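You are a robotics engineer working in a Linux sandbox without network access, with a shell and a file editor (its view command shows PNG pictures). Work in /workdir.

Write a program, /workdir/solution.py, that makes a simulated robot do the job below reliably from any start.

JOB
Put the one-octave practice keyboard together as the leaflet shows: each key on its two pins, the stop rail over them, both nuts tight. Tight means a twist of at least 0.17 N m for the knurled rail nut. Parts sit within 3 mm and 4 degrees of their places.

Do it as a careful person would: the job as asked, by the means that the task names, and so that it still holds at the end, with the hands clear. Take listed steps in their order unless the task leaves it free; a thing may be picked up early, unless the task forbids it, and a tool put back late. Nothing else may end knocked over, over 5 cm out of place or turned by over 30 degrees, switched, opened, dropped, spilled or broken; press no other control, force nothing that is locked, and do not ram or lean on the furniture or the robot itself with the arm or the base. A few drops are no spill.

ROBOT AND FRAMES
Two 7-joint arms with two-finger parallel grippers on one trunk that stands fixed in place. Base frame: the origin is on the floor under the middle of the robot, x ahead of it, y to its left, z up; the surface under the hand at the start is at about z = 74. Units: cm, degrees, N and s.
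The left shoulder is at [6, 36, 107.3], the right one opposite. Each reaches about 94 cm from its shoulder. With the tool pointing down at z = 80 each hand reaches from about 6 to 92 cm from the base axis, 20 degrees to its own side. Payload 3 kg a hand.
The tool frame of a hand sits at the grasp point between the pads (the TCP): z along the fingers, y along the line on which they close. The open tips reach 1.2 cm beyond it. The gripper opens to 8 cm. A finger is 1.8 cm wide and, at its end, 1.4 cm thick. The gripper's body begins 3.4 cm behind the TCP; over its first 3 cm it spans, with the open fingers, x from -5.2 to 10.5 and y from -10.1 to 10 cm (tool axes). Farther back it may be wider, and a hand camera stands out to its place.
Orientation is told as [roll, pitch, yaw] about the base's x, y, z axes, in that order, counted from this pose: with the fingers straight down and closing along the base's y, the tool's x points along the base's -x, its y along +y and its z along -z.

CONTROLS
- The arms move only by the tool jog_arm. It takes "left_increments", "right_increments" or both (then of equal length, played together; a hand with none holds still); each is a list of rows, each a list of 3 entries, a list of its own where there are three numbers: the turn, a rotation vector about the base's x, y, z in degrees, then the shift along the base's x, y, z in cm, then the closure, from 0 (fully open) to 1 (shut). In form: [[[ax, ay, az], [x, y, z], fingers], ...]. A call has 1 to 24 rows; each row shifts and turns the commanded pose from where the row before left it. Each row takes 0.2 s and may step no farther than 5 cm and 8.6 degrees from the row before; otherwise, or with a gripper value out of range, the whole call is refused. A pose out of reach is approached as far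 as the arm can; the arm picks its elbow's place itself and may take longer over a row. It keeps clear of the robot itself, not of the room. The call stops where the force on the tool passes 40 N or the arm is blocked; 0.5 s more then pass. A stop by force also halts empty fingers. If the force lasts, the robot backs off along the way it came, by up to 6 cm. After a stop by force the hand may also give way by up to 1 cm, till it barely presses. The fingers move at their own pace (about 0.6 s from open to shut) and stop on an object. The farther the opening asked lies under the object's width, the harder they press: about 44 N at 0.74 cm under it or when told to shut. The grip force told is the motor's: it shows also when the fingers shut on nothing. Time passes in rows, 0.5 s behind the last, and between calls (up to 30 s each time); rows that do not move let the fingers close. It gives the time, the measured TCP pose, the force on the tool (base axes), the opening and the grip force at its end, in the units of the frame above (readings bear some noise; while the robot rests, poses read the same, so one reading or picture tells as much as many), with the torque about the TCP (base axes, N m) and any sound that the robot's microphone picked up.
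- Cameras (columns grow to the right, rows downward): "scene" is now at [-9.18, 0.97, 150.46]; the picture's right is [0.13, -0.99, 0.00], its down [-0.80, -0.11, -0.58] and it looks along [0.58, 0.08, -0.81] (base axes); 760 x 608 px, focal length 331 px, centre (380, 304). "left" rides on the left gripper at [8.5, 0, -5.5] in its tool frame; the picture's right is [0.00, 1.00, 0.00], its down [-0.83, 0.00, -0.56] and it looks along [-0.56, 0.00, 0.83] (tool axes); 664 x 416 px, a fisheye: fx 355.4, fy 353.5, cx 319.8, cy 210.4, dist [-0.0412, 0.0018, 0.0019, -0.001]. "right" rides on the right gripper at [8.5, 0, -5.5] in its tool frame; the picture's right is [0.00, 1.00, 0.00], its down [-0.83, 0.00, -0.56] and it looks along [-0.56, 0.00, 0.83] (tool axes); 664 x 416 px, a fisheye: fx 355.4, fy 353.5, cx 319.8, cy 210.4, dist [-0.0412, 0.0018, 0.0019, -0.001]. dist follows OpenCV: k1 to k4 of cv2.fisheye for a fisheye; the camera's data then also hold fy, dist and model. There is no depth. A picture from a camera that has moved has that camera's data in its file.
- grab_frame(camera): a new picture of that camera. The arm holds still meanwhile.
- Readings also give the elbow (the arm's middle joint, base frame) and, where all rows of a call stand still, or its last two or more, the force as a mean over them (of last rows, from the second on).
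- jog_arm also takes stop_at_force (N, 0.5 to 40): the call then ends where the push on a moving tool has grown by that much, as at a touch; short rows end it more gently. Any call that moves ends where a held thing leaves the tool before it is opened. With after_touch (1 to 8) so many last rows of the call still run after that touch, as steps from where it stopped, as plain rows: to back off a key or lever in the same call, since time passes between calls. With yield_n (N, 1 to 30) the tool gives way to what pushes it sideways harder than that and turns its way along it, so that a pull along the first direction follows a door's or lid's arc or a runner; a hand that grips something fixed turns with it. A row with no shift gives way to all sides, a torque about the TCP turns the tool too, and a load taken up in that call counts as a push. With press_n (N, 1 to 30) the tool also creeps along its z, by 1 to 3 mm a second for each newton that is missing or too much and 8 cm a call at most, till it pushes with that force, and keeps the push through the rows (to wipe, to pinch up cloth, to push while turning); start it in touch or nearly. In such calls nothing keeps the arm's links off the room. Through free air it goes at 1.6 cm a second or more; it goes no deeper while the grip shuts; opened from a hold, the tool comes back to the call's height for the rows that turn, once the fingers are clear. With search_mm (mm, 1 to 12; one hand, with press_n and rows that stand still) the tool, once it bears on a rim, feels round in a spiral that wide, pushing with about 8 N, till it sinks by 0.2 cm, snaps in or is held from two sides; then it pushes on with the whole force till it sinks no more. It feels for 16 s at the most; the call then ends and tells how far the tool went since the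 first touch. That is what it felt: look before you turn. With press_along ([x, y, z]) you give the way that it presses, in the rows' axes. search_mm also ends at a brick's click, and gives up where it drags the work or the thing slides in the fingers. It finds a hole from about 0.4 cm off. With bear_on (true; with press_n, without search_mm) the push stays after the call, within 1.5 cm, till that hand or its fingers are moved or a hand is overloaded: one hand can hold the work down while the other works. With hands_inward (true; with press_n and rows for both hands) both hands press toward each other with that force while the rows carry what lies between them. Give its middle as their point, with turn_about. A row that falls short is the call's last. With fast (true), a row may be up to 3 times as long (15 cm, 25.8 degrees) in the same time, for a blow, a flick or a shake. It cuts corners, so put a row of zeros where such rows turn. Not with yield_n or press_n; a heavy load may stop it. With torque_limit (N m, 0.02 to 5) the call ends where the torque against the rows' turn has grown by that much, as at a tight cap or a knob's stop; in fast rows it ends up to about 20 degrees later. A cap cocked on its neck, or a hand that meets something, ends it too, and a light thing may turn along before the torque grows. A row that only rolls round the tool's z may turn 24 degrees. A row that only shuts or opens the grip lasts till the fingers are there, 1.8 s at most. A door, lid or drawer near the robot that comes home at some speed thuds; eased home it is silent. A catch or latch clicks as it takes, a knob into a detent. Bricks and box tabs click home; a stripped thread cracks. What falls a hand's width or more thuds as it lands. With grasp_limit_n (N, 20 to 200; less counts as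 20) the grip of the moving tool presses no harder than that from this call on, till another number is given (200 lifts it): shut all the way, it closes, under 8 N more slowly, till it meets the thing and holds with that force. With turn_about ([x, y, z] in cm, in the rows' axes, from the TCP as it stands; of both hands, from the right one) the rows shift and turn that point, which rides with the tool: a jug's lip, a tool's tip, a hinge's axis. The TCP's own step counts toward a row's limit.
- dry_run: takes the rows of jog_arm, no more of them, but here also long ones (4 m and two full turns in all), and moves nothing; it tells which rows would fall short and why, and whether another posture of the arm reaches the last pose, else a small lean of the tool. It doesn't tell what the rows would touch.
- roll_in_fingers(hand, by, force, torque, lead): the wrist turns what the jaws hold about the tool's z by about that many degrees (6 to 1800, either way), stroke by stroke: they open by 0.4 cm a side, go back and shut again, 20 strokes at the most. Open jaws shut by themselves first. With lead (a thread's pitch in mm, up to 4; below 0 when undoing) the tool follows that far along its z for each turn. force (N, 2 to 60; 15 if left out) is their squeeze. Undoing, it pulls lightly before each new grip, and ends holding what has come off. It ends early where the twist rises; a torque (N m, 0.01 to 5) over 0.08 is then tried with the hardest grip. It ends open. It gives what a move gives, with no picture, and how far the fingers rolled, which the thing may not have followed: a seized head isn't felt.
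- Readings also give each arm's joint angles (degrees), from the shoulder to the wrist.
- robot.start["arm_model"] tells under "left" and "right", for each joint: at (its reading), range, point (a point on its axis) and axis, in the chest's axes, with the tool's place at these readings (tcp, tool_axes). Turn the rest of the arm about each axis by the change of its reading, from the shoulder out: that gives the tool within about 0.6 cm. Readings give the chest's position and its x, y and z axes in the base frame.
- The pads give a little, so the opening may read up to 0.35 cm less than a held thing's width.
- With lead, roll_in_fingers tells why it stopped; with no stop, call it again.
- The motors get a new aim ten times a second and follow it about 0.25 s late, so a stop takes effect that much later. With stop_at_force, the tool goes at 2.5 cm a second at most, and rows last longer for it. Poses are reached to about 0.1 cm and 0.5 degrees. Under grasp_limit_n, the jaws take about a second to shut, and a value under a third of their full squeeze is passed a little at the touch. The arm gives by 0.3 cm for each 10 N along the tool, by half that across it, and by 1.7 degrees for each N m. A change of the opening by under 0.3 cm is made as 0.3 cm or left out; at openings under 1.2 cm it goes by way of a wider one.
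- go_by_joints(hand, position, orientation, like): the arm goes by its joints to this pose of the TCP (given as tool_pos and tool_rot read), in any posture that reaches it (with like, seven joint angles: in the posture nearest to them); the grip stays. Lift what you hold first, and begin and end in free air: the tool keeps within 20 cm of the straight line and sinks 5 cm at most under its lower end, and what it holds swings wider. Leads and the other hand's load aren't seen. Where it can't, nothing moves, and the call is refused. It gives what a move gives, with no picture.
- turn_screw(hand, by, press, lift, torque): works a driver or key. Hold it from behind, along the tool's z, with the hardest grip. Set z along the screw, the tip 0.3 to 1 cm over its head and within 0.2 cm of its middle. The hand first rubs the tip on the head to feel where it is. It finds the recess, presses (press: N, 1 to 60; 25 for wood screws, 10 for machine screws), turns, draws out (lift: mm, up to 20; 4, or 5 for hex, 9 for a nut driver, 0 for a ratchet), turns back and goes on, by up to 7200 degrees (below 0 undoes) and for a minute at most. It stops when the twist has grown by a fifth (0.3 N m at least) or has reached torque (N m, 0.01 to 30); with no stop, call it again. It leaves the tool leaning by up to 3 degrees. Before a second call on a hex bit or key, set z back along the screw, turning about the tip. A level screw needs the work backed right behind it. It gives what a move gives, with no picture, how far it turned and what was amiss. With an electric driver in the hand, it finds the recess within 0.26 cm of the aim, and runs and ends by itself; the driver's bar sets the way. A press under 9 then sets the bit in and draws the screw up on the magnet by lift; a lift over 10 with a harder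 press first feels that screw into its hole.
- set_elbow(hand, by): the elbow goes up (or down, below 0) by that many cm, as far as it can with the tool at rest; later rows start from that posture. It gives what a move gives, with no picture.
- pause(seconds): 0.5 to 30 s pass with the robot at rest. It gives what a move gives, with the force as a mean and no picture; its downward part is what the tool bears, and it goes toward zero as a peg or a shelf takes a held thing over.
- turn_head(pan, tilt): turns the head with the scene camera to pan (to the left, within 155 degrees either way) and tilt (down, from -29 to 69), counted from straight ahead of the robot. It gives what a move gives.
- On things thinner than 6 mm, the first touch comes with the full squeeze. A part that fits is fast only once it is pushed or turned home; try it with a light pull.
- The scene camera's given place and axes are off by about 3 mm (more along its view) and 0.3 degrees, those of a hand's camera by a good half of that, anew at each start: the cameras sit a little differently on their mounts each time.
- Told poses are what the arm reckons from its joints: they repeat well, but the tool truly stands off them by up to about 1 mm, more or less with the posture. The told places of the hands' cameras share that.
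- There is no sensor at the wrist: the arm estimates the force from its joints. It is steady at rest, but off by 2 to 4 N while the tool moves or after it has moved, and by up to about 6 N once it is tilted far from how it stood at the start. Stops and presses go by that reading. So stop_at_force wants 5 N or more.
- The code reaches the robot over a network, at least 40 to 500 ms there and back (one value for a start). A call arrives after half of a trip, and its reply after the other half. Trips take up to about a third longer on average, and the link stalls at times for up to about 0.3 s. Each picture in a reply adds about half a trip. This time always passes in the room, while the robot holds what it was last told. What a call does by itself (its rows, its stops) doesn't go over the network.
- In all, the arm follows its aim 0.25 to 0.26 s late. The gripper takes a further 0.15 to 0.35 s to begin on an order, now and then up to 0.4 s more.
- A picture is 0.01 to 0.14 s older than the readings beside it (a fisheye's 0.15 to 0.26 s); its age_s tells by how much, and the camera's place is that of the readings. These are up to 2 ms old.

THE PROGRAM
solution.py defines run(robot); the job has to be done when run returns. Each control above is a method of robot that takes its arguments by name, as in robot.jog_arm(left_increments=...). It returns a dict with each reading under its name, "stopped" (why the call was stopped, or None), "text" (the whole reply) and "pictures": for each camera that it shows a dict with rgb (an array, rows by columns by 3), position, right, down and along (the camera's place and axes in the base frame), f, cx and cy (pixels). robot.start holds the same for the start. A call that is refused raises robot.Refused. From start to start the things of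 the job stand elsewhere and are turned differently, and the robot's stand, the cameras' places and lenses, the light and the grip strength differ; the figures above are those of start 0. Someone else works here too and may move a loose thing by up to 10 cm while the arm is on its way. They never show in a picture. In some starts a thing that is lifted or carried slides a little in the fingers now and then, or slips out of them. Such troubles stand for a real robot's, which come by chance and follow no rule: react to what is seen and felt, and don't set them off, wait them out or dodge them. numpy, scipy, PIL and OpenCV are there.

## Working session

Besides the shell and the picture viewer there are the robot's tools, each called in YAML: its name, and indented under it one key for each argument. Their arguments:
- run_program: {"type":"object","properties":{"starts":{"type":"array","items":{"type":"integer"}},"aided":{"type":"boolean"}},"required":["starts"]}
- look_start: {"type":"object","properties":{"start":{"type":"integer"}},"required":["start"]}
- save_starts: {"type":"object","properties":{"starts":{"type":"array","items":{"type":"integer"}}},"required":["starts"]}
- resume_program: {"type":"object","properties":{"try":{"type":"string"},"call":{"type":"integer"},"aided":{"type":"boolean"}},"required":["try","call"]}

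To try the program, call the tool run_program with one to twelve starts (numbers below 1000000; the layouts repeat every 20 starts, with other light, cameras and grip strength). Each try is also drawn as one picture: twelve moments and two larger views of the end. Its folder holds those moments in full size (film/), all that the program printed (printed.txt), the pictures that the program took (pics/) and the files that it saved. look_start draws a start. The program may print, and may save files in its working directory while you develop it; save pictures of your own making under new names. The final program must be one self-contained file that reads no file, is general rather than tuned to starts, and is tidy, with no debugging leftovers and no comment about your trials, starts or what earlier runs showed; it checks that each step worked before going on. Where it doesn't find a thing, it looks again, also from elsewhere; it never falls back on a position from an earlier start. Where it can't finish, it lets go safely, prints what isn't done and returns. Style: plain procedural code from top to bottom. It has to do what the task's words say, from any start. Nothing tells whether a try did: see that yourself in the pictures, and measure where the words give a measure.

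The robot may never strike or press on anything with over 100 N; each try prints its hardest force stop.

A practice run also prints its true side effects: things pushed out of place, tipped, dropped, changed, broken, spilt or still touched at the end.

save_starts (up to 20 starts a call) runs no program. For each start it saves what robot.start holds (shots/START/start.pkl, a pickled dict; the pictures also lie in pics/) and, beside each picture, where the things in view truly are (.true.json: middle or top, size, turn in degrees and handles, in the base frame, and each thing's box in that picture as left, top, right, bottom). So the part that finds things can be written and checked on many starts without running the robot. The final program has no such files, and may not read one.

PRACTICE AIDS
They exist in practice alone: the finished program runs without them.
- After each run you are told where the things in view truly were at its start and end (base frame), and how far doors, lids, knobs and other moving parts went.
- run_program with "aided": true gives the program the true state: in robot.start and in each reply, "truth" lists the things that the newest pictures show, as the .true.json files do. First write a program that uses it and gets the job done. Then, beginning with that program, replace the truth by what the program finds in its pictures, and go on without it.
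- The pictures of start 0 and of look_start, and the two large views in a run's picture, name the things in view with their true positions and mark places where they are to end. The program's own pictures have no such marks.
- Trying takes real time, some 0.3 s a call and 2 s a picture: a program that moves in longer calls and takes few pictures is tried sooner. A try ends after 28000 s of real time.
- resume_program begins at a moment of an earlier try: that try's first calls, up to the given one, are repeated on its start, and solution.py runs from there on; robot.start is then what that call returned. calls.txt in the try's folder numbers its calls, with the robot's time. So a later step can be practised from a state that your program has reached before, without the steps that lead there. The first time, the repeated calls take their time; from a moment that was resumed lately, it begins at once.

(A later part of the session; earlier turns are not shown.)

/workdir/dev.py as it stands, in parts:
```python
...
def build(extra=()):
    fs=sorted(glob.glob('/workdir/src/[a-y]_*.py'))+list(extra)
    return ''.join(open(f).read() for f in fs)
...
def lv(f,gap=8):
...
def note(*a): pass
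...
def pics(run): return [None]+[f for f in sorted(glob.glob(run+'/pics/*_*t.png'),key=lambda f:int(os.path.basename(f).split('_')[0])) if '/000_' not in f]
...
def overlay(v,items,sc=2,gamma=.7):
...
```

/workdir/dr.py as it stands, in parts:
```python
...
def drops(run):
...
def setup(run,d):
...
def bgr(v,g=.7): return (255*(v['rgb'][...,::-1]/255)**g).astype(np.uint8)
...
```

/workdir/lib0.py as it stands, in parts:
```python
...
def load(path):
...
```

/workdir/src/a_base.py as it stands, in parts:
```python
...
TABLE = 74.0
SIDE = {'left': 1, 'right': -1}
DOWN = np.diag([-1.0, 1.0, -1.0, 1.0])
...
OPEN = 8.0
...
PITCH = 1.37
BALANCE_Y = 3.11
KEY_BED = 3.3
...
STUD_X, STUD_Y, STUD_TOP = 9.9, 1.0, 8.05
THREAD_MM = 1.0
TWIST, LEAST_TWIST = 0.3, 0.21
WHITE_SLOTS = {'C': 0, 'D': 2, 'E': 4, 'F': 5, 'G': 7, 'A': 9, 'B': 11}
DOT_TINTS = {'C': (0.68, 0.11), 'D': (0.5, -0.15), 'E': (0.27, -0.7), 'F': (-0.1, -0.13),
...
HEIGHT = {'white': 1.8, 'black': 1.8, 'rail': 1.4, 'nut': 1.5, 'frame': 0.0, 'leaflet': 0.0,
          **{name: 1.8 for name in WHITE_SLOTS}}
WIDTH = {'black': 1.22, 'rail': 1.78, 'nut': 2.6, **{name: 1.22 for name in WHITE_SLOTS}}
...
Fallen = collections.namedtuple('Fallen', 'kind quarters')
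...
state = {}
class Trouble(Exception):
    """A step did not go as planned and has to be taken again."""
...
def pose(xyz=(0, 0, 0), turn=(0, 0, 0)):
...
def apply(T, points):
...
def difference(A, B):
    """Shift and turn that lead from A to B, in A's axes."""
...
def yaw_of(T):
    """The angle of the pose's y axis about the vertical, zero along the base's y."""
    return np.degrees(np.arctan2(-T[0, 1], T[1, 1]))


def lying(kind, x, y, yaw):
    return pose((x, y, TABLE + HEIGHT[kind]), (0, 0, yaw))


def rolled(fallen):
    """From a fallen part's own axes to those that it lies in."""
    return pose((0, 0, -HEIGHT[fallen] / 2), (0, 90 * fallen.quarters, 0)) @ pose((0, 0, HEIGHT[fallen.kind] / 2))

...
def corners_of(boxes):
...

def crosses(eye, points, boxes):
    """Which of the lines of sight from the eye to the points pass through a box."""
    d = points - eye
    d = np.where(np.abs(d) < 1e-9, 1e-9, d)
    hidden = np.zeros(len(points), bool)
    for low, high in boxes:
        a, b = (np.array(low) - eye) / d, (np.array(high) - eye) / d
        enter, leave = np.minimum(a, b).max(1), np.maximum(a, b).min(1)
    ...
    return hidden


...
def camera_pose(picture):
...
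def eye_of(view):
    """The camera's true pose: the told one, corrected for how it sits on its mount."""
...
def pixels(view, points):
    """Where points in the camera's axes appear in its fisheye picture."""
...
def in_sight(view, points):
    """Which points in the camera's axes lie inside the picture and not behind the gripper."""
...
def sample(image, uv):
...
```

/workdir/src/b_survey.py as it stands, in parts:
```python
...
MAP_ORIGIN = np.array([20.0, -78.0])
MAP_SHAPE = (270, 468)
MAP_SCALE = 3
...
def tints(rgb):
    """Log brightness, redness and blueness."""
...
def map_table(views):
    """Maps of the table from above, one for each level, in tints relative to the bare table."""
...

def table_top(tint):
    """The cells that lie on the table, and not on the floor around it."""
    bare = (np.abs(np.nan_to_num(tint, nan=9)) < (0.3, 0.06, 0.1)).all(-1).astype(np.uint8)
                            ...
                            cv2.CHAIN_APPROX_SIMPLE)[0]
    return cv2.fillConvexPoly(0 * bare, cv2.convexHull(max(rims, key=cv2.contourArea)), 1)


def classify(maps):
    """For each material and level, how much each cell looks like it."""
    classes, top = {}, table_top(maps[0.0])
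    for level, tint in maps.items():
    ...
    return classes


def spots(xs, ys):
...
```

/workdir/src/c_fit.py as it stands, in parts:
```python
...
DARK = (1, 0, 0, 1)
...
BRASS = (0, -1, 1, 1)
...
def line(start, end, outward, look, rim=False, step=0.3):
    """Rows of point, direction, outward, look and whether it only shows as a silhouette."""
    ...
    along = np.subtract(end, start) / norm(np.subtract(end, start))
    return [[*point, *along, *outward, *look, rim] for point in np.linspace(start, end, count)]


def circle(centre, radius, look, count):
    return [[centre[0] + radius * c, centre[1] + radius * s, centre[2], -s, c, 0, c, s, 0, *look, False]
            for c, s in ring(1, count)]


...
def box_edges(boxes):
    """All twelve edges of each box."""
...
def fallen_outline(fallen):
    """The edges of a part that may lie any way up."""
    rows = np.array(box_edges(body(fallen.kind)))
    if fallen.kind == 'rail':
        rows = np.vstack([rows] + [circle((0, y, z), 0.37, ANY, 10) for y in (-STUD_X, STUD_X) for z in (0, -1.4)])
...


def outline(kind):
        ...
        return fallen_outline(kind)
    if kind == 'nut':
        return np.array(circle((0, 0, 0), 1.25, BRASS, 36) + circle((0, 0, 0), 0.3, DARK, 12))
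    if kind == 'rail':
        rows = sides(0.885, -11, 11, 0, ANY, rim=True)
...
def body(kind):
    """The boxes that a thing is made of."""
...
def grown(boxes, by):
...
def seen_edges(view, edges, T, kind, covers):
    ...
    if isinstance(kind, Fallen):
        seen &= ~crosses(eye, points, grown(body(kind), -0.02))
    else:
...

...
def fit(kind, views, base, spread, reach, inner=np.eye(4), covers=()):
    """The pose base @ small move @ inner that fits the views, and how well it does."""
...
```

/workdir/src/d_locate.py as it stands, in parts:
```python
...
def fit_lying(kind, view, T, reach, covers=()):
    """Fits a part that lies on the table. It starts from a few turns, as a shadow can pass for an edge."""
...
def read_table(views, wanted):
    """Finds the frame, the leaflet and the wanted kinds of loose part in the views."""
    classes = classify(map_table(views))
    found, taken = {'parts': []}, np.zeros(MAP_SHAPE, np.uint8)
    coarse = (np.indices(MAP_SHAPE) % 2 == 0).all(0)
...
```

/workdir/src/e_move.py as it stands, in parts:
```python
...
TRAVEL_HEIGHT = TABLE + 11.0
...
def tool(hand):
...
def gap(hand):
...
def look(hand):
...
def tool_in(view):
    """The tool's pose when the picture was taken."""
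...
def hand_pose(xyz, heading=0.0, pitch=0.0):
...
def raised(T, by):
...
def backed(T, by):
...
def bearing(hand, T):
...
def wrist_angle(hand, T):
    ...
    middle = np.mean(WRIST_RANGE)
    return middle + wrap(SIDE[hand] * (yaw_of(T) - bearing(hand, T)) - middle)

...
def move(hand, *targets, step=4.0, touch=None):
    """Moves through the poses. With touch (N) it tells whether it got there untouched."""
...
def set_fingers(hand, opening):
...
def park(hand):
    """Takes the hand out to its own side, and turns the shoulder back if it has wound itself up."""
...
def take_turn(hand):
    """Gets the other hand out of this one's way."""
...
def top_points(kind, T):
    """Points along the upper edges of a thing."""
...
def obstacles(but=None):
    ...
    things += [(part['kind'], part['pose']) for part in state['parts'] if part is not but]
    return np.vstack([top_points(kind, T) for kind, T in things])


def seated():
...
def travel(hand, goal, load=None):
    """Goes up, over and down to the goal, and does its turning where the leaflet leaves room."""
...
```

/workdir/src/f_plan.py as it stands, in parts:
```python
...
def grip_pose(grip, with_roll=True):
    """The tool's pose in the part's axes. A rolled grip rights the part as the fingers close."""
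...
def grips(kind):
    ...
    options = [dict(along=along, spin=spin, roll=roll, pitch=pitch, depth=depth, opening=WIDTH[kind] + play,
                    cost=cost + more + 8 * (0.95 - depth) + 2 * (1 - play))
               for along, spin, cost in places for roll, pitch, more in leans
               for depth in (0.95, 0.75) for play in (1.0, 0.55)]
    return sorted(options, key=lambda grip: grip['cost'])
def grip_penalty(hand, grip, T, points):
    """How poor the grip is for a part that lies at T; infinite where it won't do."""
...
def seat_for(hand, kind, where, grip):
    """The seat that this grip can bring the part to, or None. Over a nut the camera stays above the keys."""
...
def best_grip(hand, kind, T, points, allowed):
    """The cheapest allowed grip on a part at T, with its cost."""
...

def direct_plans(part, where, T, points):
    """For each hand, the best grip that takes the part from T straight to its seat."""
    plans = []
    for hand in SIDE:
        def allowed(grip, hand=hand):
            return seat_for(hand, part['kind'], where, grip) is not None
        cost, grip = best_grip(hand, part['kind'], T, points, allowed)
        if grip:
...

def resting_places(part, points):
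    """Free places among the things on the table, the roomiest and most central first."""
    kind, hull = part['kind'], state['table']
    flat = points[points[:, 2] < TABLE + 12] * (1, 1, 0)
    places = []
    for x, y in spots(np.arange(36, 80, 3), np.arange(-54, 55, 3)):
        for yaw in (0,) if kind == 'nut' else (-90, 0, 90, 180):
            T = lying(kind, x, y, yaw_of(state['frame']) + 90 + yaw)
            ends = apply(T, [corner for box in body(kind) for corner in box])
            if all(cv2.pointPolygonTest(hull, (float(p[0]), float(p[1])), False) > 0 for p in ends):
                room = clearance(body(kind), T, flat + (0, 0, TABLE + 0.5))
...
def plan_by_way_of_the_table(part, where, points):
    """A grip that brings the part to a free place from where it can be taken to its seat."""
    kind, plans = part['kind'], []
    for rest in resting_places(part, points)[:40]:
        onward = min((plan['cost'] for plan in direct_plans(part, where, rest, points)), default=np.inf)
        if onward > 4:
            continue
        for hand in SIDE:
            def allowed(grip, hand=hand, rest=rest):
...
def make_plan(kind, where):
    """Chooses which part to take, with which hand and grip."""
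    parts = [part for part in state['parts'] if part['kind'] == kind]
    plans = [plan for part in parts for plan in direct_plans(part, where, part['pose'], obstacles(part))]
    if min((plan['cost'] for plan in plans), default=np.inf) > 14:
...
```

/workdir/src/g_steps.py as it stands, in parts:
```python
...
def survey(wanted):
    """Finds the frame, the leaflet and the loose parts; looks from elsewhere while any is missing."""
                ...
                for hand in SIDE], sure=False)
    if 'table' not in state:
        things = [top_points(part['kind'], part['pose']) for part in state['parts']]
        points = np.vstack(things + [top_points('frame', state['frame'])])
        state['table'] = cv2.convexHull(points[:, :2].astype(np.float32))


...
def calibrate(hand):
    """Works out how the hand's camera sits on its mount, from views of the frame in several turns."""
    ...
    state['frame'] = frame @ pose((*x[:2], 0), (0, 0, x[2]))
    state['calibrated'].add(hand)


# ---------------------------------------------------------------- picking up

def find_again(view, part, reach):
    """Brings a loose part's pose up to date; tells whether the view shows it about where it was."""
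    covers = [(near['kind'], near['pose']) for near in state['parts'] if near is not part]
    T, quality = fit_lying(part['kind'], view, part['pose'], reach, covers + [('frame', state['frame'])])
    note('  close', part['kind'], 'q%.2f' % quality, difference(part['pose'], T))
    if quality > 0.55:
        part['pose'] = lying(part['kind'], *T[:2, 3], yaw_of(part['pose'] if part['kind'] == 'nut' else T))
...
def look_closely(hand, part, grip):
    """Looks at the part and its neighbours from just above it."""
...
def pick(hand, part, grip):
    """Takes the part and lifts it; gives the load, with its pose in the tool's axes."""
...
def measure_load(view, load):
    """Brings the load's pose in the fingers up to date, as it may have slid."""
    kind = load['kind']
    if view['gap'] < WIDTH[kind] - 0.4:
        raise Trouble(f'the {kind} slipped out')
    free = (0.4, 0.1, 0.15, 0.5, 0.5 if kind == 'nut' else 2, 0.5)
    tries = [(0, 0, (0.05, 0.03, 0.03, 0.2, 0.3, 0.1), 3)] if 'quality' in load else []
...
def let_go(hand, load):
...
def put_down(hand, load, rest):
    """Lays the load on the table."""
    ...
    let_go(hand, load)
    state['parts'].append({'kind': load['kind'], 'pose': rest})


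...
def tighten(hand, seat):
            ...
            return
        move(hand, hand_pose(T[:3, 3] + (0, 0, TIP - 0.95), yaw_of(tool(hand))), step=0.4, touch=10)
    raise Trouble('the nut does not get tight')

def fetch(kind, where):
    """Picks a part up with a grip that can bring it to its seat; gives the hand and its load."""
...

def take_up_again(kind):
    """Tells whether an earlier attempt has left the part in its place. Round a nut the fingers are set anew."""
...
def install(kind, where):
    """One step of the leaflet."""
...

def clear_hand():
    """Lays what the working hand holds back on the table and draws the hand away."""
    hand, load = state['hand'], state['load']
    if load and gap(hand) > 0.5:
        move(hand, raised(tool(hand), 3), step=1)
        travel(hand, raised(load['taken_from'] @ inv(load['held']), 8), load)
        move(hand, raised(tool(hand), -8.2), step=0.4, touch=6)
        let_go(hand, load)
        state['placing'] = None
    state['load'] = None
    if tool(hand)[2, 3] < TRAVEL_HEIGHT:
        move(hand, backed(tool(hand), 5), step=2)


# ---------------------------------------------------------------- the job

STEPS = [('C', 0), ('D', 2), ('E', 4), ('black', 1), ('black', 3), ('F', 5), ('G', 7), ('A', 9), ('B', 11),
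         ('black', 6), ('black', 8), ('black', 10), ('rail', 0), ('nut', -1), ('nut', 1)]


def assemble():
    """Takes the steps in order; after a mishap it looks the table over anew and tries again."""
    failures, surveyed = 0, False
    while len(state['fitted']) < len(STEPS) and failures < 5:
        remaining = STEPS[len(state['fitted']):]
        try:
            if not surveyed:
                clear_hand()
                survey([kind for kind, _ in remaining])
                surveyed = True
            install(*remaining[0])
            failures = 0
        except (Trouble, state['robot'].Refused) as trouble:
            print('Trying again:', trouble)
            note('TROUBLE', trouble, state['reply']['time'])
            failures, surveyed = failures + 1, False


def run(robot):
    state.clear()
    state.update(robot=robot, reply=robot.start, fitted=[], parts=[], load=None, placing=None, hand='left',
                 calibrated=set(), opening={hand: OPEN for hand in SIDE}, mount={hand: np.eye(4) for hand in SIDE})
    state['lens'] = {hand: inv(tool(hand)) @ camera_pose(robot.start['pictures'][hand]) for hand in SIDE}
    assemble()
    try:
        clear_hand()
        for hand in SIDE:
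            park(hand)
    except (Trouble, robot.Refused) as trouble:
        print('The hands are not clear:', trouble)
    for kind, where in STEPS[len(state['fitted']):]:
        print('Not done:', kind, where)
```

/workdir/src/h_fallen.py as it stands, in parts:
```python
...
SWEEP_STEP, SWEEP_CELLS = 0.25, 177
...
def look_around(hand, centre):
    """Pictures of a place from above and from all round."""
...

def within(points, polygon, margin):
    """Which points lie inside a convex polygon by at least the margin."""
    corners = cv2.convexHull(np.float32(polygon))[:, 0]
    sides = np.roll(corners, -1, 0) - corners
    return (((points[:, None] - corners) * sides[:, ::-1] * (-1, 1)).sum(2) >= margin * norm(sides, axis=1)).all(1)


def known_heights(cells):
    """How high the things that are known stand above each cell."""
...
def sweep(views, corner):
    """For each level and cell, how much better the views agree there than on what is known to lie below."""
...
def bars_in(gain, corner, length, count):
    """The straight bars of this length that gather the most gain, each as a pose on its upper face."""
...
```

View /workdir/tmp/m.png

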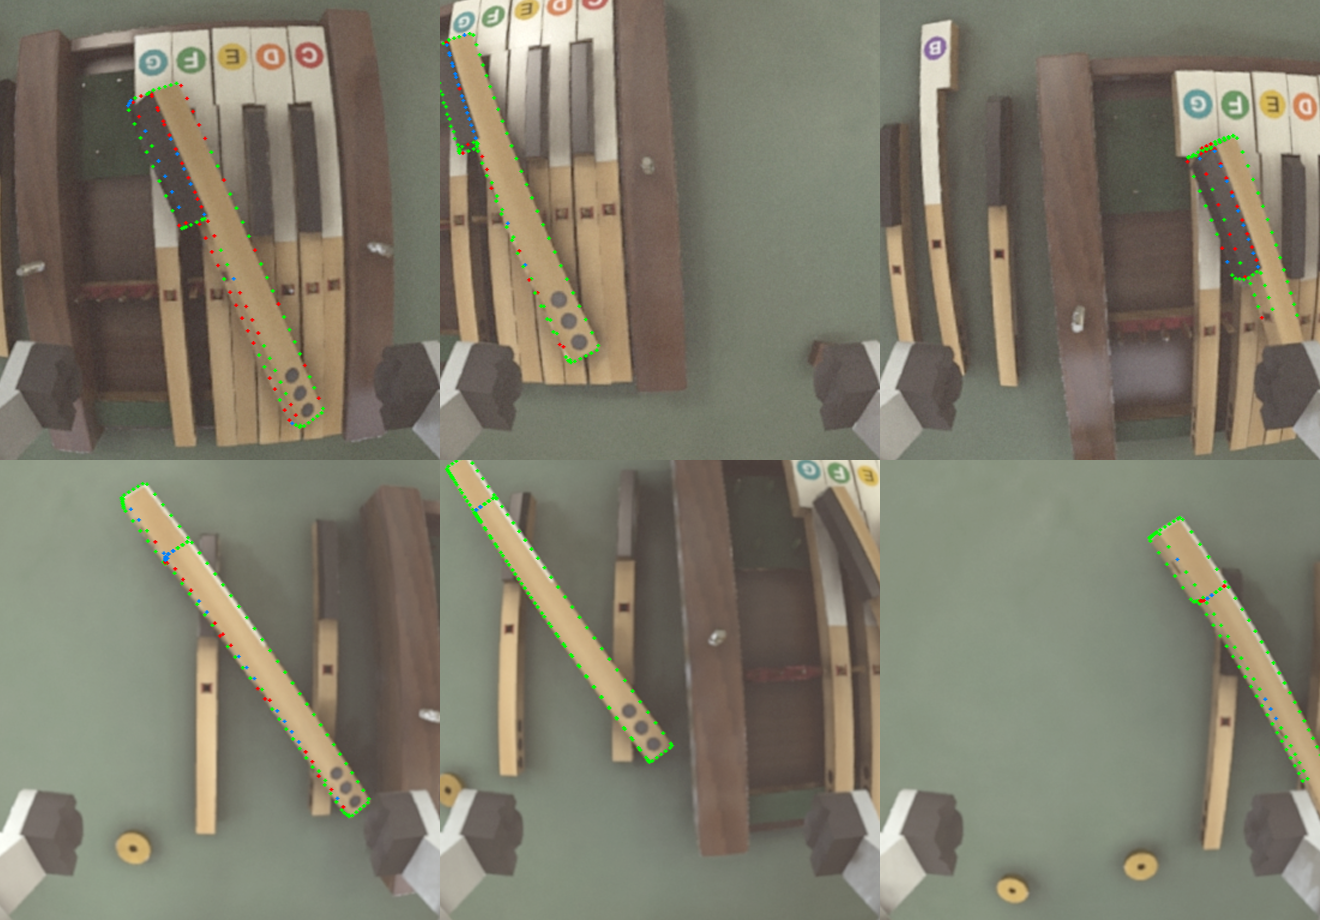

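```bash
cd /workdir; cat > t13.py <<'E'
from dr import *
run='024_start29';D=drops(run);d=D[3];V=setup(run,d);k=Fallen('B',-1)
T0=pose((49.01,-26.34,77.49),(0,0,-54.2))@pose(turn=(-4.6,0,0))@pose(turn=(0,-7,0))
T,Q=fit(k,V,T0,(.3,.3,.3,2,10,1),5);print(Q);P=T@rolled(k)
ims=[]
for i in (6,1):
    v=V[i];Y,Z=np.meshgrid(np.arange(-17,11,.025),np.arange(.5,-2.3,-.025))
    pts=np.dstack([0*Y+.61,Y,Z]);im=sample(v['rgb'],pixels(v,apply(inv(eye_of(v))@P,pts)))[...,::-1].astype(np.uint8).copy()
    for y in range(-17,11): cv2.line(im,((y+17)*40,0),((y+17)*40,8 if y%5 else 18),(0,0,255))
    ims.append(im)
d=D[4];V=setup(run,d);row=[]
for v in V:
    u,w=pixels(v,apply(inv(eye_of(v)),(48.2,-48.1,75))).astype(int);row.append(cv2.resize(bgr(v)[w-26:w+27,u-26:u+27],(160,160),interpolation=cv2.INTER_CUBIC))
cv2.imwrite('tmp/m.png',np.vstack(ims+[np.hstack(row)]))
E
python t13.py; grep -rn -i "nut" shots/0/pics/*left*.true.json 2>/dev/null | head -3 | cut -c1-300; python - <<'E'
import json,glob
f=glob.glob('/workdir/shots/0/**/*scene*.true.json',recursive=True)[0];d=json.load(open(f))
d=d if isinstance(d,list) else d.get('things',d)
for t in d:
    if 'nut' in str(t) or 'rail' in str(t): print(t)
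E
```

```text
0.7590361445783133
1:{"time_s": 0.0, "things": [{"name": "keyboard frame", "centre": [45.4, 0.9, 78.0], "size": [22.8, 28.2, 8.1], "yaw": -89.0, "tilt": 0, "foot_top_z": [74.0, 82.1], "box": [-61, -154, 223, 160]}, {"name": "yellow-dotted white key", "centre": [44.4, 17.6, 74.9], "size": [2.2, 26.0, 1.8], "yaw": -85.0
{'name': 'key stop rail', 'centre': [73.1, 36.8, 74.7], 'size': [22.8, 1.8, 1.4], 'yaw': -45.0, 'tilt': 0, 'foot_top_z': [74.0, 75.4], 'box': [276, 213, 338, 246]}
{'name': 'knurled rail nut', 'centre': [54.5, -26.6, 74.7], 'size': [2.5, 2.5, 1.5], 'yaw': 169.0, 'tilt': 0, 'foot_top_z': [74.0, 75.5], 'box': [500, 286, 510, 295]}
{'name': 'knurled rail nut', 'centre': [54.9, -17.3, 74.7], 'size': [2.5, 2.5, 1.5], 'yaw': 33.0, 'tilt': 0, 'foot_top_z': [74.0, 75.5], 'box': [468, 282, 477, 291]}
```

View /workdir/tmp/m.png

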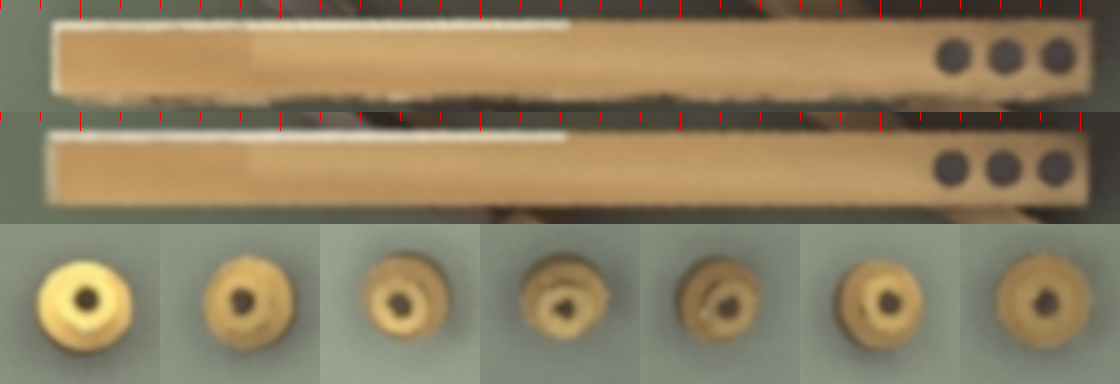

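```bash
cd /workdir; cat > t14.py <<'E'
from dev import *
for d in sorted(glob.glob('runs/006_start*')+glob.glob('runs/022_start*')):
    P=pics(d)
    if len(P)<9: continue
    m=table_top(map_table([lv(f) for f in P[1:9]])[0.0]);c=MAP_ORIGIN+np.argwhere(m)/MAP_SCALE
    (cx,cy),(w,h),a=cv2.minAreaRect(np.float32(c))
    print(d[14:],c.min(0).round(),c.max(0).round(),'%.2f'%(m.sum()/9/w/h),end=' | ')
E
python t14.py
```

```text
0 [ 27. -62.] [98. 68.] 1.00 | 1 [ 32. -61.] [104.  67.] 1.00 | 2 [ 32. -72.] [103.  58.] 1.00 | 3 [ 37. -72.] [108.  58.] 1.00 | 4 [ 42. -52.] [110.  78.] 1.00 | 5 [ 37. -62.] [109.  68.] 1.00 | 6 [ 37. -62.] [108.  68.] 1.00 | 7 [ 37. -57.] [108.  72.] 1.00 | 8 [ 37. -57.] [109.  73.] 0.99 | 9 [ 27. -72.] [99. 57.] 1.00 | 24 [ 42. -52.] [110.  77.] 1.00 | 25 [ 37. -62.] [109.  68.] 1.00 | 26 [ 37. -61.] [108.  68.] 1.01 | 27 [ 37. -57.] [108.  72.] 1.00 | 28 [ 37. -57.] [109.  73.] 1.00 | 29 [ 27. -71.] [99. 58.] 1.00 | 30 [ 42. -72.] [110.  58.] 1.00 | 31 [ 37. -57.] [108.  72.] 1.00 | 32 [ 37. -62.] [108.  68.] 1.00 | 33 [ 32. -52.] [103.  78.] 1.00 | 34 [ 27. -57.] [99. 73.] 0.99 | 39 [ 37. -71.] [109.  58.] 1.00 | 
```

```bash
cd /workdir; python - <<'E'
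def edit(p,*pairs):
    p='/workdir/src/'+p;s=open(p).read()
    for a,b in pairs:
        assert s.count(a)==1,(p,a,s.count(a))
        s=s.replace(a,b)
    open(p,'w').write(s)
edit('a_base.py',
('''    """The angle of the pose's y axis about the vertical, zero along the base's y."""
    return np.degrees(np.arctan2(-T[0, 1], T[1, 1]))''','''    """How far the pose is turned about the vertical."""
    return np.degrees(np.arctan2(T[1, 0] - T[0, 1], T[0, 0] + T[1, 1]))'''),
('''    return pose((x, y, TABLE + HEIGHT[kind]), (0, 0, yaw))
''','''    return pose((x, y, TABLE + HEIGHT[kind]), (0, 0, yaw))


def name_of(kind):
    return kind.kind if isinstance(kind, Fallen) else kind
'''),
('''def crosses(eye''','''def within(points, polygon, margin):
    """Which points lie inside a convex polygon by at least the margin."""
    corners = cv2.convexHull(np.float32(polygon))[:, 0]
    sides = np.roll(corners, -1, 0) - corners
    return (((points[:, None] - corners) * sides[:, ::-1] * (-1, 1)).sum(2) >= margin * norm(sides, axis=1)).all(1)


def crosses(eye'''))
edit('b_survey.py',
('''def table_top(tint):
    """The cells that lie on the table, and not on the floor around it."""''','''def table_rim(tint):
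    """The table's outline in a map, as columns and rows."""'''),
('''    return cv2.fillConvexPoly(0 * bare, cv2.convexHull(max(rims, key=cv2.contourArea)), 1)''','''    return cv2.convexHull(max(rims, key=cv2.contourArea))[:, 0]'''),
('def classify(maps):','def classify(maps, rim):'),
('classes, top = {}, table_top(maps[0.0])','classes, top = {}, cv2.fillConvexPoly(np.zeros(MAP_SHAPE, np.uint8), rim, 1)'))
edit('d_locate.py',
('''    classes = classify(map_table(views))
    found, taken = {'parts': []}, np.zeros(MAP_SHAPE, np.uint8)''','''    maps = map_table(views)
    rim = table_rim(maps[0.0])
    classes, taken = classify(maps, rim), np.zeros(MAP_SHAPE, np.uint8)
    found = {'parts': [], 'table': MAP_ORIGIN + rim[:, ::-1] / MAP_SCALE}'''))
edit('c_fit.py',
('''    rows = np.array(box_edges(body(fallen.kind)))
''','''    if fallen.kind == 'nut':
        rim = [circle((0, 0, z), 1.25, BRASS, 30) for z in (0, -KNURL)]
        rows = np.vstack(rim + [circle((0, 0, z), 0.3, DARK, 10) for z in (0, -1.5)])
    else:
        rows = np.array(box_edges(body(fallen.kind)))
'''))
edit('a_base.py',("THREAD_MM = 1.0\n","THREAD_MM = 1.0\nKNURL = 0.9\n"))
edit('e_move.py',
("(yaw_of(T) - bearing(hand, T))","(yaw_of(T @ DOWN) - bearing(hand, T))"),
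('''    return np.vstack([top_points(kind, T) for kind, T in things])
''','''    pins = [(x, y, z) for x in (np.arange(12) - 5.5) * PITCH for y, z in ((BALANCE_Y, 5.8), (-5.7, 3.9), (-10.2, 3.9))]
    bed = [(x, y, KEY_BED - 0.1) for x, y in spots(np.arange(-8, 8.1), np.arange(-12, 13))]
    return np.vstack([top_points(kind, T) for kind, T in things] + [apply(state['frame'], pins + bed)])
'''))
edit('f_plan.py',
('''    if kind == 'nut':
        places = [(0, spin, 0) for spin in range(0, 360, 15)]
''','''    plays = (1.6, 1.0, 0.55) if isinstance(kind, Fallen) else (1.0, 0.55)
    depths = (1.3,) if kind == Fallen('nut', 2) else (0.95, 0.75)
    if name_of(kind) == 'nut':
        places = [(0, spin, 0) for spin in range(0, 360, 15)]
    elif isinstance(kind, Fallen):
        places = [(along, spin, 0.3 * abs(along - 4)) for spin in (90, -90)
                  for along in np.arange(-2 if kind.kind == 'black' else -9, 9.1)]
'''),
('''               for along, spin, cost in places for roll, pitch, more in leans
               for depth in (0.95, 0.75) for play in (1.0, 0.55)]''','''               for along, spin, cost in places for roll, pitch, more in leans for depth in depths for play in plays]'''),
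("8 * (0.95 - depth) + 2 * (1 - play)","8 * (depths[0] - depth) + 2 * (plays[0] - play)"),
("""        if kind == 'nut':
            cost += abs""","""        if name_of(kind) == 'nut':
            cost += abs"""),
('''def direct_plans(part, where, T, points):
    """For each hand, the best grip that takes the part from T straight to its seat."""
    plans = []
    for hand in SIDE:
        def allowed(grip, hand=hand):
            return seat_for(hand, part['kind'], where, grip) is not None
''','''def suits_handing_over(hand, kind, grip):
    """Whether the grip turns the fallen part's top to the other hand and leaves room for it."""
    if kind.kind == 'nut':
        return kind.quarters == 2 and not grip['pitch']
    return (kind.quarters in (2, SIDE[hand] * np.sign(grip['spin']))
            and grip['along'] >= 6 and abs(grip['pitch']) <= 15)


def direct_plans(part, where, T, points):
    """For each hand, the best grip that takes the part from T straight to its seat, or else to the other hand."""
    plans = []
    for hand in SIDE:
        def allowed(grip, hand=hand):
            if isinstance(part['kind'], Fallen):
                return suits_handing_over(hand, part['kind'], grip)
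            return seat_for(hand, part['kind'], where, grip) is not None
'''),
('''def resting_places(part, points):
    """Free places among the things on the table, the roomiest and most central first."""
    kind, hull = part['kind'], state['table']
''','''def resting_places(kind, points):
    """Free places on the table, the roomiest and most central first."""
'''),
("for yaw in (0,) if kind == 'nut' else","for yaw in (0,) if name_of(kind) == 'nut' else"),
('''            ends = apply(T, [corner for box in body(kind) for corner in box])
            if all(cv2.pointPolygonTest(hull, (float(p[0]), float(p[1])), False) > 0 for p in ends):''',
'''            if within(apply(T, corners_of(body(kind)))[:, :2], state['table'], 2).all():'''),
('''    kind, plans = part['kind'], []
    for rest in resting_places(part, points)[:40]:
        onward = min((plan['cost'] for plan in direct_plans(part, where, rest, points)), default=np.inf)
        if onward > 4:
            continue
''','''    kind, plans = part['kind'], []
    for rest in resting_places(kind, points)[:60]:
        if kind != Fallen(name_of(kind), 0):
            if not any(plan['cost'] < 4 for plan in direct_plans(part, where, rest, points)):
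                continue
'''),
('''    """Chooses which part to take, with which hand and grip."""
    parts = [part for part in state['parts'] if part['kind'] == kind]
''','''    """Chooses which part to take, with which hand and grip. A fallen part comes first, the topmost of them."""
    parts = [part for part in state['parts'] if isinstance(part['kind'], Fallen)]
    parts = [max(parts, key=lambda part: part['pose'][2, 3])] if parts else [
        part for part in state['parts'] if part['kind'] == kind]
'''))
s=open('/workdir/src/g_steps.py').read()
a=s.index("def fetch(");open('/workdir/src/g_steps.py','w').write(s[:a].rstrip('\n')+'\n');open('/workdir/tmp/old_job.py','w').write(s[a:])
edit('g_steps.py',
('''    if 'table' not in state:
        things = [top_points(part['kind'], part['pose']) for part in state['parts']]
        points = np.vstack(things + [top_points('frame', state['frame'])])
        state['table'] = cv2.convexHull(points[:, :2].astype(np.float32))
''',''),
('''    state['calibrated'].add(hand)
''','''    state['calibrated'].add(hand)


def get_ready(hand):
    take_turn(hand)
    if hand not in state['calibrated']:
        calibrate(hand)
'''),
('''    T, quality = fit_lying(part['kind'], view, part['pose'], reach, covers + [('frame', state['frame'])])
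    note('  close', part['kind'], 'q%.2f' % quality, difference(part['pose'], T))
''','''    covers += [('frame', state['frame'])] + seated()
    if isinstance(part['kind'], Fallen):
        T, quality = fit(part['kind'], [view], part['pose'], (0.15, 0.15, 0.08, 0.3, 2, 0.4), 7, covers=covers)
        note('  close', part['kind'], 'q%.2f' % quality, difference(part['pose'], T))
        if quality > 0.3:
            part['pose'] = T
        return quality > 0.3
    T, quality = fit_lying(part['kind'], view, part['pose'], reach, covers)
    note('  close', part['kind'], 'q%.2f' % quality, difference(part['pose'], T))
'''),
('''        raise Trouble(f'the {kind} slipped out')
''','''        raise Trouble(f'the {name_of(kind)} slipped out')
    if isinstance(kind, Fallen):
        return tool_in(view) @ load['held']
'''),
("yaw_of(tool(hand))), step=0.4","yaw_of(tool(hand) @ DOWN)), step=0.4"),
('''    state['parts'].append({'kind': load['kind'], 'pose': rest})
''','''    kind = load['kind']
    state['parts'].append({'kind': name_of(kind) if kind == Fallen(name_of(kind), 0) else kind, 'pose': rest})
'''))
s=open('/workdir/src/h_fallen.py').read()
a=s.index("def within(");b=s.index("def known_heights(");s=s[:a]+s[b:]
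s+='''

def likeness(fallen, T, views):
    """How well the colours in the views agree with a key's bare wood, lead weights and top, from 0 to 1."""
    def strips(xs, ys, zs):
        return np.array(list(itertools.product(xs, ys, zs)))

    lever = np.arange(-9.5, 5.6, 1.5)
    wood = np.vstack([strips((-0.61, 0.61), lever, (-0.9,)), strips((0,), (-2, 2, 4, 6, 8), (0, -1.8)),
                      strips((0,), (-7, -6, -5, -4), (-1.8,))])
    top = (np.vstack([strips((0,), lever[:4], (1.1,)), strips((-0.55, 0.55), lever[:4], (0.55,))])
           if fallen.kind == 'black' else strips((0,), np.arange(-10, -3.4), (0,)))
    warmths = []
    for points in (wood, top, strips((-0.61, 0.61), (6.8, 8.1, 9.4), (-0.9,))):
        warmths.append([])
        for view in views:
            camera = inv(eye_of(view)) @ T @ rolled(fallen)
            eye, out = inv(camera)[:3, 3], np.where(np.abs(points[:, :1]) > 0.5, (1, 0, 0), (0, 0, 1))
            out = out * np.sign(points + (0, 0, 0.9))
            seen = in_sight(view, apply(camera, points)) & (((eye - points) * out).sum(1) > 0.25 * norm(eye - points, axis=1))
            tint = tints(sample(view['rgb'], pixels(view, apply(camera, points))))[seen]
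            warmths[-1] += list(tint[:, 1] - tint[:, 2])
    limit = np.percentile(warmths[0] + [0], 70) - 0.17
    shares = [(np.sum((np.array(warmth) > limit) == (i == 0)) + 1.5) / (len(warmth) + 2) for i, warmth in enumerate(warmths)]
    return np.prod(shares) ** 0.5


def best_lie(views, centre, names):
    """Of all the ways that one of these parts can lie about the centre, the one that suits the views best."""
    corner = centre - SWEEP_CELLS // 2 * SWEEP_STEP
    gain, lies = sweep(views, corner), []

    def consider(kind, base, inner, reach):
        spread = (0.5, 0.5, 0.4, 5, 5, 0.1) if kind.kind == 'nut' else (0.6, 1, 0.5, 2, 10, 3)
        T, quality = fit(kind, views, base, spread, reach, inner)
        lies.append((quality * (1 if kind.kind in ('nut', 'rail') else likeness(kind, T, views)), kind, T, inner))

    for name in names:
        ys = corners_of(body(name))[:, 1]
        inner = pose((0, -(ys.min() + ys.max()) / 2, 0))
        for bar in bars_in(gain, corner, np.ptp(ys), 4):
            if name == 'nut':
                for quarters in (0, 2):
                    consider(Fallen(name, quarters), pose(bar[:3, 3]), inner, 10)
            else:
                for way, quarters in itertools.product((0, 180), (0, 1, -1, 2)):
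                    consider(Fallen(name, quarters), bar @ pose(turn=(0, 0, way)), inner, 14)
    for _, kind, T, inner in sorted(lies, key=lambda lie: -lie[0])[:3]:
        for shift, roll in itertools.product((-0.8, 0, 0.8), (-15, 0, 15)):
            consider(kind, T @ inv(inner) @ pose((0, shift, 0), (0, roll, 0)), inner, 10)
    score, kind, T, _ = max(lies, key=lambda lie: lie[0], default=(0, None, None, None))
    note('  lies', sorted({k: round(float(q), 2) for q, k, _, _ in sorted(lies, key=lambda lie: lie[0])}.items(), key=lambda e: -e[1])[:4])
    if score < 0.4:
        return None
    note('  lie', kind, T[:3, 3], round(yaw_of(T)), T[2, :3])
    if T[2, 2] < np.abs(T[2, 0]):
        own = T @ rolled(kind)
        kind = max((Fallen(kind.kind, q) for q in (0, 1, -1, 2)), key=lambda other: (own @ inv(rolled(other)))[2, 2])
        T = own @ inv(rolled(kind))
    if kind.quarters == 0 and np.abs(apply(T, corners_of(body(kind)[:1]))[::2, 2] - TABLE).max() < 0.35:
        return {'kind': kind.kind, 'pose': lying(kind.kind, *T[:2, 3], yaw_of(T))}
    return {'kind': kind, 'pose': T}


def middle_of(part):
    return apply(part['pose'], corners_of(body(part['kind'])[:1]))[:, :2].mean(0)


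def missing(wanted):
    found = collections.Counter(name_of(part['kind']) for part in state['parts'])
    return list(collections.Counter(wanted) - found)


def find_fallen(wanted, before):
    """Looks again at whatever has changed since a mishap, and round the places where parts were last seen."""
    def changed(part, others):
        return not any(other['kind'] == part['kind'] and not other.get('in doubt')
                       and norm(middle_of(other) - middle_of(part)) < 0.8 for other in others)

    lost = [part for part in before if part.get('in doubt') or changed(part, state['parts'])]
    if not missing(wanted) and not any(part.get('in doubt') or isinstance(part['kind'], Fallen) for part in lost):
        return
    new = [part for part in state['parts'] if changed(part, before)]
    state['parts'] = [part for part in state['parts'] if not changed(part, before)]
    places = [(part, (0, 0)) for part in new]
    places += [(part, offset) for offset in ((0, 0), (11, 0), (-11, 0), (0, 15), (0, -15)) for part in lost]
    for part, offset in places:
        if name_of(part['kind']) in missing(wanted):
            centre = middle_of(part) + offset
            hand = 'left' if centre[1] > 0 else 'right'
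            get_ready(hand)
            views = look_around(hand, centre)
            while missing(wanted) and (lie := best_lie(views, centre, missing(wanted))):
                state['parts'].append(lie)
            if any(offset) and not set(missing(wanted)) - {part['kind'] for part in new}:
                break
    for part in new:
        if part['kind'] in missing(wanted):
            state['parts'].append(part)
    state['lost'] = [dict(part, **{'in doubt': True}) for part in lost if name_of(part['kind']) in missing(wanted)]


# ---------------------------------------------------------------- turning a fallen part over

MEETING = (50, 0, 98)


def hand_over(giver, load):
    """Lets the other hand take the part by its top, and gives that hand and its load."""
    taker, fallen = 'left' if giver == 'right' else 'right', load['kind']
    kind, spin = fallen.kind, load['grip']['spin']
    lean = pose(MEETING, (-45 * SIDE[giver] * abs(fallen.quarters), 0, 0)) @ inv(pose(MEETING))
    grip = dict(along=load['grip']['along'] - 15, spin=spin, roll=0, pitch=0, depth=min(1.3, HEIGHT[kind] - 0.35), opening=4)
    if kind == 'nut':
        grip.update(along=0, spin=90 - spin, depth=0.95)
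    level = pose(MEETING, (0, 0, -spin)) @ inv(load['held'])
    travel(giver, level, load)
    move(giver, lean @ level)
    T = tool(giver) @ load['held'] @ rolled(fallen)
    waiting = hand_pose(np.add(MEETING, (0, 30 * SIDE[taker], 4)))
    state['opening'][taker] = grip['opening']
    travel(taker, waiting)
    move(taker, backed(T @ grip_pose(grip), 16), backed(T @ grip_pose(grip), 4), step=2)
    seen, quality = fit(kind, [look(taker)], T, (0.2, 0.2, 0.2, 1, 1, 1), 10)
    note('  handed q%.2f' % quality, difference(T, seen))
    T = seen if quality > 0.5 else T
    taken = move(taker, backed(T @ grip_pose(grip), 2.5), T @ grip_pose(grip), step=0.45, touch=10)
    if taken:
        set_fingers(taker, 0)
        taken = abs(gap(taker) - WIDTH[kind]) < 0.3
    if taken:
        load = dict(kind=kind, grip=grip, held=inv(grip_pose(grip)), taken_from=lying(kind, *middle_of({'kind': fallen, 'pose': load['taken_from']}), yaw_of(load['taken_from'])))
        state['hand'], state['load'] = taker, load
    keeper, other = (taker, giver) if taken else (giver, taker)
    set_fingers(other, 4)
    move(other, backed(tool(other), 4), backed(tool(other), 16), hand_pose(np.add(MEETING, (0, 30 * SIDE[other], 4))), step=2)
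    park(other)
    move(keeper, hand_pose(tool(keeper)[:3, 3]))
    if not taken:
        raise Trouble(f'the {kind} was not handed over')
    return taker, load


def lay_aside(hand, load):
    """Puts the load down on a free place that the hand can reach."""
    points = obstacles()
    for rest in resting_places(load['kind'], points):
        if grip_penalty(hand, dict(load['grip'], roll=0), rest, points) < 3:
            load['taken_from'] = rest
            return put_down(hand, load, rest)
    raise Trouble('there is no free place on the table')
'''
open('/workdir/src/h_fallen.py','w').write(s)
open('/workdir/src/i_job.py','w').write('''

# ---------------------------------------------------------------- the job

STEPS = [('C', 0), ('D', 2), ('E', 4), ('black', 1), ('black', 3), ('F', 5), ('G', 7), ('A', 9), ('B', 11),
         ('black', 6), ('black', 8), ('black', 10), ('rail', 0), ('nut', -1), ('nut', 1)]


def take_stock():
    """Finds all that is still to be fitted, however it lies."""
    wanted, before = [kind for kind, _ in STEPS[len(state['fitted']):]], state['parts'] + state['lost']
    state['lost'] = before
    survey(wanted)
    find_fallen(wanted, before)
    state['lost'] = [dict(part, doubt=True) for part in before if name_of(part['kind']) in missing(wanted)]
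    state['surveyed'] = True


def fetch(kind, where):
    """Picks a part up with a grip that can bring it to its seat; gives the hand and its load."""
    for _ in range(8):
        if not state['surveyed']:
            take_stock()
        plan = make_plan(kind, where)
        hand, part = plan['hand'], plan['part']
        note(part['kind'], where, hand, {k: round(float(v), 2) for k, v in plan['grip'].items() if v}, plan['rest'] is not None, state['reply']['time'])
        get_ready(hand)
        state['target'] = part
        look_closely(hand, part, plan['grip'])
        grip = best_grip(hand, part['kind'], part['pose'], obstacles(part), plan['allowed'])[1]
        if not grip:
            continue
        note('  grip', {k: round(float(v), 2) for k, v in grip.items() if v})
        load = pick(hand, part, grip)
        if plan['rest'] is not None:
            put_down(hand, load, plan['rest'])
        elif isinstance(part['kind'], Fallen):
            lay_aside(*hand_over(hand, load))
        else:
            return hand, load
        state['surveyed'] = not isinstance(part['kind'], Fallen)
    raise Trouble(f'no way to take the {kind}')


''')
s=open('/workdir/tmp/old_job.py').read()
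s=s[s.index("def take_up_again("):s.index("def clear_hand(")]
open('/workdir/src/i_job.py','a').write(s+'''def clear_hand():
    """Lays what the working hand holds back on the table, or notes where it was lost, and draws the hand away."""
    hand, load = state['hand'], state['load']
    if load and gap(hand) > 0.5:
        move(hand, raised(tool(hand), 3), step=1)
        travel(hand, raised(load['taken_from'] @ inv(load['held']), 8), load)
        move(hand, raised(tool(hand), -8.2), step=0.4, touch=6)
        let_go(hand, load)
        state['parts'].append({'kind': load['kind'], 'pose': load['taken_from']})
        state['placing'] = None
    elif load:
        state['lost'].append({'kind': load['kind'], 'pose': tool(hand) @ load['held'], 'doubt': True})
    state['load'] = None
    if tool(hand)[2, 3] < TRAVEL_HEIGHT:
        move(hand, backed(tool(hand), 5), step=2)


def assemble():
    """Takes the steps in order; after a mishap it looks the table over anew and tries again."""
    failures = 0
    while len(state['fitted']) < len(STEPS) and failures < 6:
        try:
            if failures:
                clear_hand()
            install(*STEPS[len(state['fitted'])])
            failures = 0
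        except (Trouble, state['robot'].Refused) as trouble:
            print('Trying again:', trouble)
            note('TROUBLE', trouble, state['reply']['time'])
            state['target']['doubt'] = failures > 0
            failures, state['surveyed'] = failures + 1, False


def run(robot):
    state.clear()
    state.update(robot=robot, reply=robot.start, hand='left', load=None, placing=None, target={},
                 fitted=[], parts=[], lost=[], surveyed=False, calibrated=set(),
                 opening={hand: OPEN for hand in SIDE}, mount={hand: np.eye(4) for hand in SIDE})
    state['lens'] = {hand: inv(tool(hand)) @ camera_pose(robot.start['pictures'][hand]) for hand in SIDE}
    assemble()
    try:
        clear_hand()
        for hand in SIDE:
            park(hand)
    except (Trouble, robot.Refused) as trouble:
        print('The hands are not clear:', trouble)
    for kind, where in STEPS[len(state['fitted']):]:
        print('Not done:', kind, where)
''')
s=open('/workdir/src/h_fallen.py').read()
s=s.replace("""    state['lost'] = [dict(part, **{'in doubt': True}) for part in lost if name_of(part['kind']) in missing(wanted)]
""","").replace("'in doubt'","'doubt'")
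open('/workdir/src/h_fallen.py','w').write(s)
E
cat > t12.py <<'E'
from dr import *
import dev
dev.note=lambda *a: print(*a) if 'lie' in a[0] else 0
run=sys.argv[1];ims=[];sel=[int(a) for a in sys.argv[2:]];prev=[]
for j,d in enumerate(drops(run)):
    V=setup(run,d);k=d['kind'];c=middle_of({'kind':k,'pose':d['at']});t=time.time()
    if len(state['table'].shape)==3: state['table']=np.array([(27,-71),(27,58),(99,58),(99,-71)]);state['parts']=state['parts']+prev
    p=best_lie(V,c,[k]);print(j,k,p and p['kind'],'%.1fs'%(time.time()-t))
    if p: prev.append(p)
    if j in sel: ims.append(np.hstack([overlay(V[i],[(p['kind'],p['pose'],[])] if p else [],1.2)[20:480,160:600] for i in (6,1,4)]))
if ims: cv2.imwrite('tmp/m.png',np.vstack(ims))
E
python t12.py 024_start29 | sed 's/Fallen(kind=//g; s/quarters=//g'
```

```text
  lies [('A', 0), 0.8), ('A', 2), 0.44), ('A', -1), 0.22), ('A', 1), 0.21)]
  lie 'A', 0) [50.32 47.95 75.71] -101 [-0.01  0.    1.  ]
0 A A 9.2s
  lies [('black', 1), 0.73), ('black', -1), 0.64), ('black', 2), 0.34), ('black', 0), 0.29)]
  lie 'black', 1) [50.16 -5.08 80.82] -66 [ 0.44 -0.02  0.9 ]
1 black 'black', 1) 8.8s
  lies [('rail', 0), 0.97), ('rail', 2), 0.97), ('rail', 1), 0.71), ('rail', -1), 0.7)]
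  lie 'rail', 0) [48.01 23.58 75.28] -81 [-0.01 -0.    1.  ]
2 rail rail 7.9s
  lies [('B', -1), 0.65), ('B', 1), 0.32), ('B', 2), 0.22), ('B', 0), 0.04)]
  lie 'B', -1) [ 49.01 -26.34  77.49] -54 [ 0.12 -0.08  0.99]
3 B 'B', -1) 9.7s
  lies [('nut', 2), 0.29), ('nut', 0), 0.25)]
4 nut None 3.9s
```

```bash
cd /workdir; python - <<'E'
exec(open('/dev/stdin').read()) if 0 else None
open('/workdir/ed.py','w').write('''def edit(p,*pairs):
    p='/workdir/src/'+p;s=open(p).read()
    for a,b in pairs:
        assert s.count(a)==1,(p,a,s.count(a))
        s=s.replace(a,b)
    open(p,'w').write(s)
''')
import sys;sys.path.insert(0,'/workdir')
from ed import edit
edit('c_fit.py',
('''    if fallen.kind == 'nut':
        rim = [circle((0, 0, z), 1.25, BRASS, 30) for z in (0, -KNURL)]
        rows = np.vstack(rim + [circle((0, 0, z), 0.3, DARK, 10) for z in (0, -1.5)])
    else:
        rows = np.array(box_edges(body(fallen.kind)))
''','''    if fallen.kind == 'nut':
        top = KNURL - 1.5 if fallen.quarters else 0
        far, near = (np.array(circle((0, 0, z), 1.25, BRASS, 30, rim=True)) for z in (top, top - KNURL))
        near[:, 6:12] *= -1
        return np.vstack([far, near, circle((0, 0, 0), 0.3, DARK, 14)])
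    rows = np.array(box_edges(body(fallen.kind)))
'''),
("def circle(centre, radius, look, count):","def circle(centre, radius, look, count, rim=False):"),
("*look, False]","*look, rim]"),
("""        seen &= ~crosses(eye, points, grown(body(kind), -0.02))""","""        seen &= (kind.kind == 'nut') | ~crosses(eye, points, grown(body(kind), -0.02))"""))
edit('h_fallen.py',
("""        for bar in bars_in(gain, corner, np.ptp(ys), 4):
            if name == 'nut':
                for quarters in (0, 2):
                    consider(Fallen(name, quarters), pose(bar[:3, 3]), inner, 10)
            else:
                for way, quarters in itertools.product((0, 180), (0, 1, -1, 2)):
                    consider(Fallen(name, quarters), bar @ pose(turn=(0, 0, way)), inner, 14)
""","""        if name == 'nut':
            bars = [pose(bar[:3, 3]) for bar in bars_in(gain, corner, 2.5, 12)] + [lying(name, *centre, 0)]
            ways = [(0, 0), (0, 2)]
        else:
            bars, ways = bars_in(gain, corner, np.ptp(ys), 4), list(itertools.product((0, 180), (0, 1, -1, 2)))
        for bar, (way, quarters) in itertools.product(bars, ways):
            consider(Fallen(name, quarters), bar @ pose(turn=(0, 0, way)), inner, 14)
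"""),
("(0.5, 0.5, 0.4, 5, 5, 0.1)","(0.5, 0.5, 0.4, 2, 2, 0.1)"))
E
cat > t13.py <<'E'
from dr import *
import dev
run='024_start29';D=drops(run)
for d,xy in ((D[4],(48.2,-48.1)),(D[3],(60.9,-36.5)),(D[4],(63.7,-46.9))):
  V=setup(run,d)
  for K in (.7,.8,.9,1.0,1.1):
    dev.KNURL=K;fallen_outline.cache_clear();o=''
    for q in (0,2):
        T,Q=fit(Fallen('nut',q),V,lying('nut',*xy,0),(.5,.5,.4,2,2,.1),7);o+=' q%d: %.2f z%.2f'%(q,Q,T[2,3])
    print(xy,K,o)
E
python t13.py;  python t12.py 024_start29 | sed 's/Fallen(kind=//g; s/quarters=//g' | tail -3
```

```text
(48.2, -48.1) 0.7  q0: 0.82 z75.24 q2: 0.85 z75.54
(48.2, -48.1) 0.8  q0: 0.82 z75.28 q2: 0.83 z75.47
(48.2, -48.1) 0.9  q0: 0.78 z75.31 q2: 0.84 z75.40
(48.2, -48.1) 1.0  q0: 0.74 z75.33 q2: 0.85 z75.33
(48.2, -48.1) 1.1  q0: 0.71 z75.32 q2: 0.83 z75.27
(60.9, -36.5) 0.7  q0: 0.87 z75.40 q2: 0.63 z76.15
(60.9, -36.5) 0.8  q0: 0.82 z75.39 q2: 0.64 z76.03
(60.9, -36.5) 0.9  q0: 0.79 z75.39 q2: 0.63 z75.91
(60.9, -36.5) 1.0  q0: 0.77 z75.39 q2: 0.67 z75.80
(60.9, -36.5) 1.1  q0: 0.77 z75.39 q2: 0.69 z75.70
(63.7, -46.9) 0.7  q0: 0.83 z75.34 q2: 0.61 z76.02
(63.7, -46.9) 0.8  q0: 0.82 z75.34 q2: 0.62 z75.91
(63.7, -46.9) 0.9  q0: 0.79 z75.35 q2: 0.62 z75.79
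(63.7, -46.9) 1.0  q0: 0.77 z75.35 q2: 0.67 z75.67
(63.7, -46.9) 1.1  q0: 0.76 z75.36 q2: 0.70 z75.58
3 B 'B', -1) 8.7s
  lies [('nut', 2), 0.32), ('nut', 0), 0.31)]
4 nut None 5.8s
```

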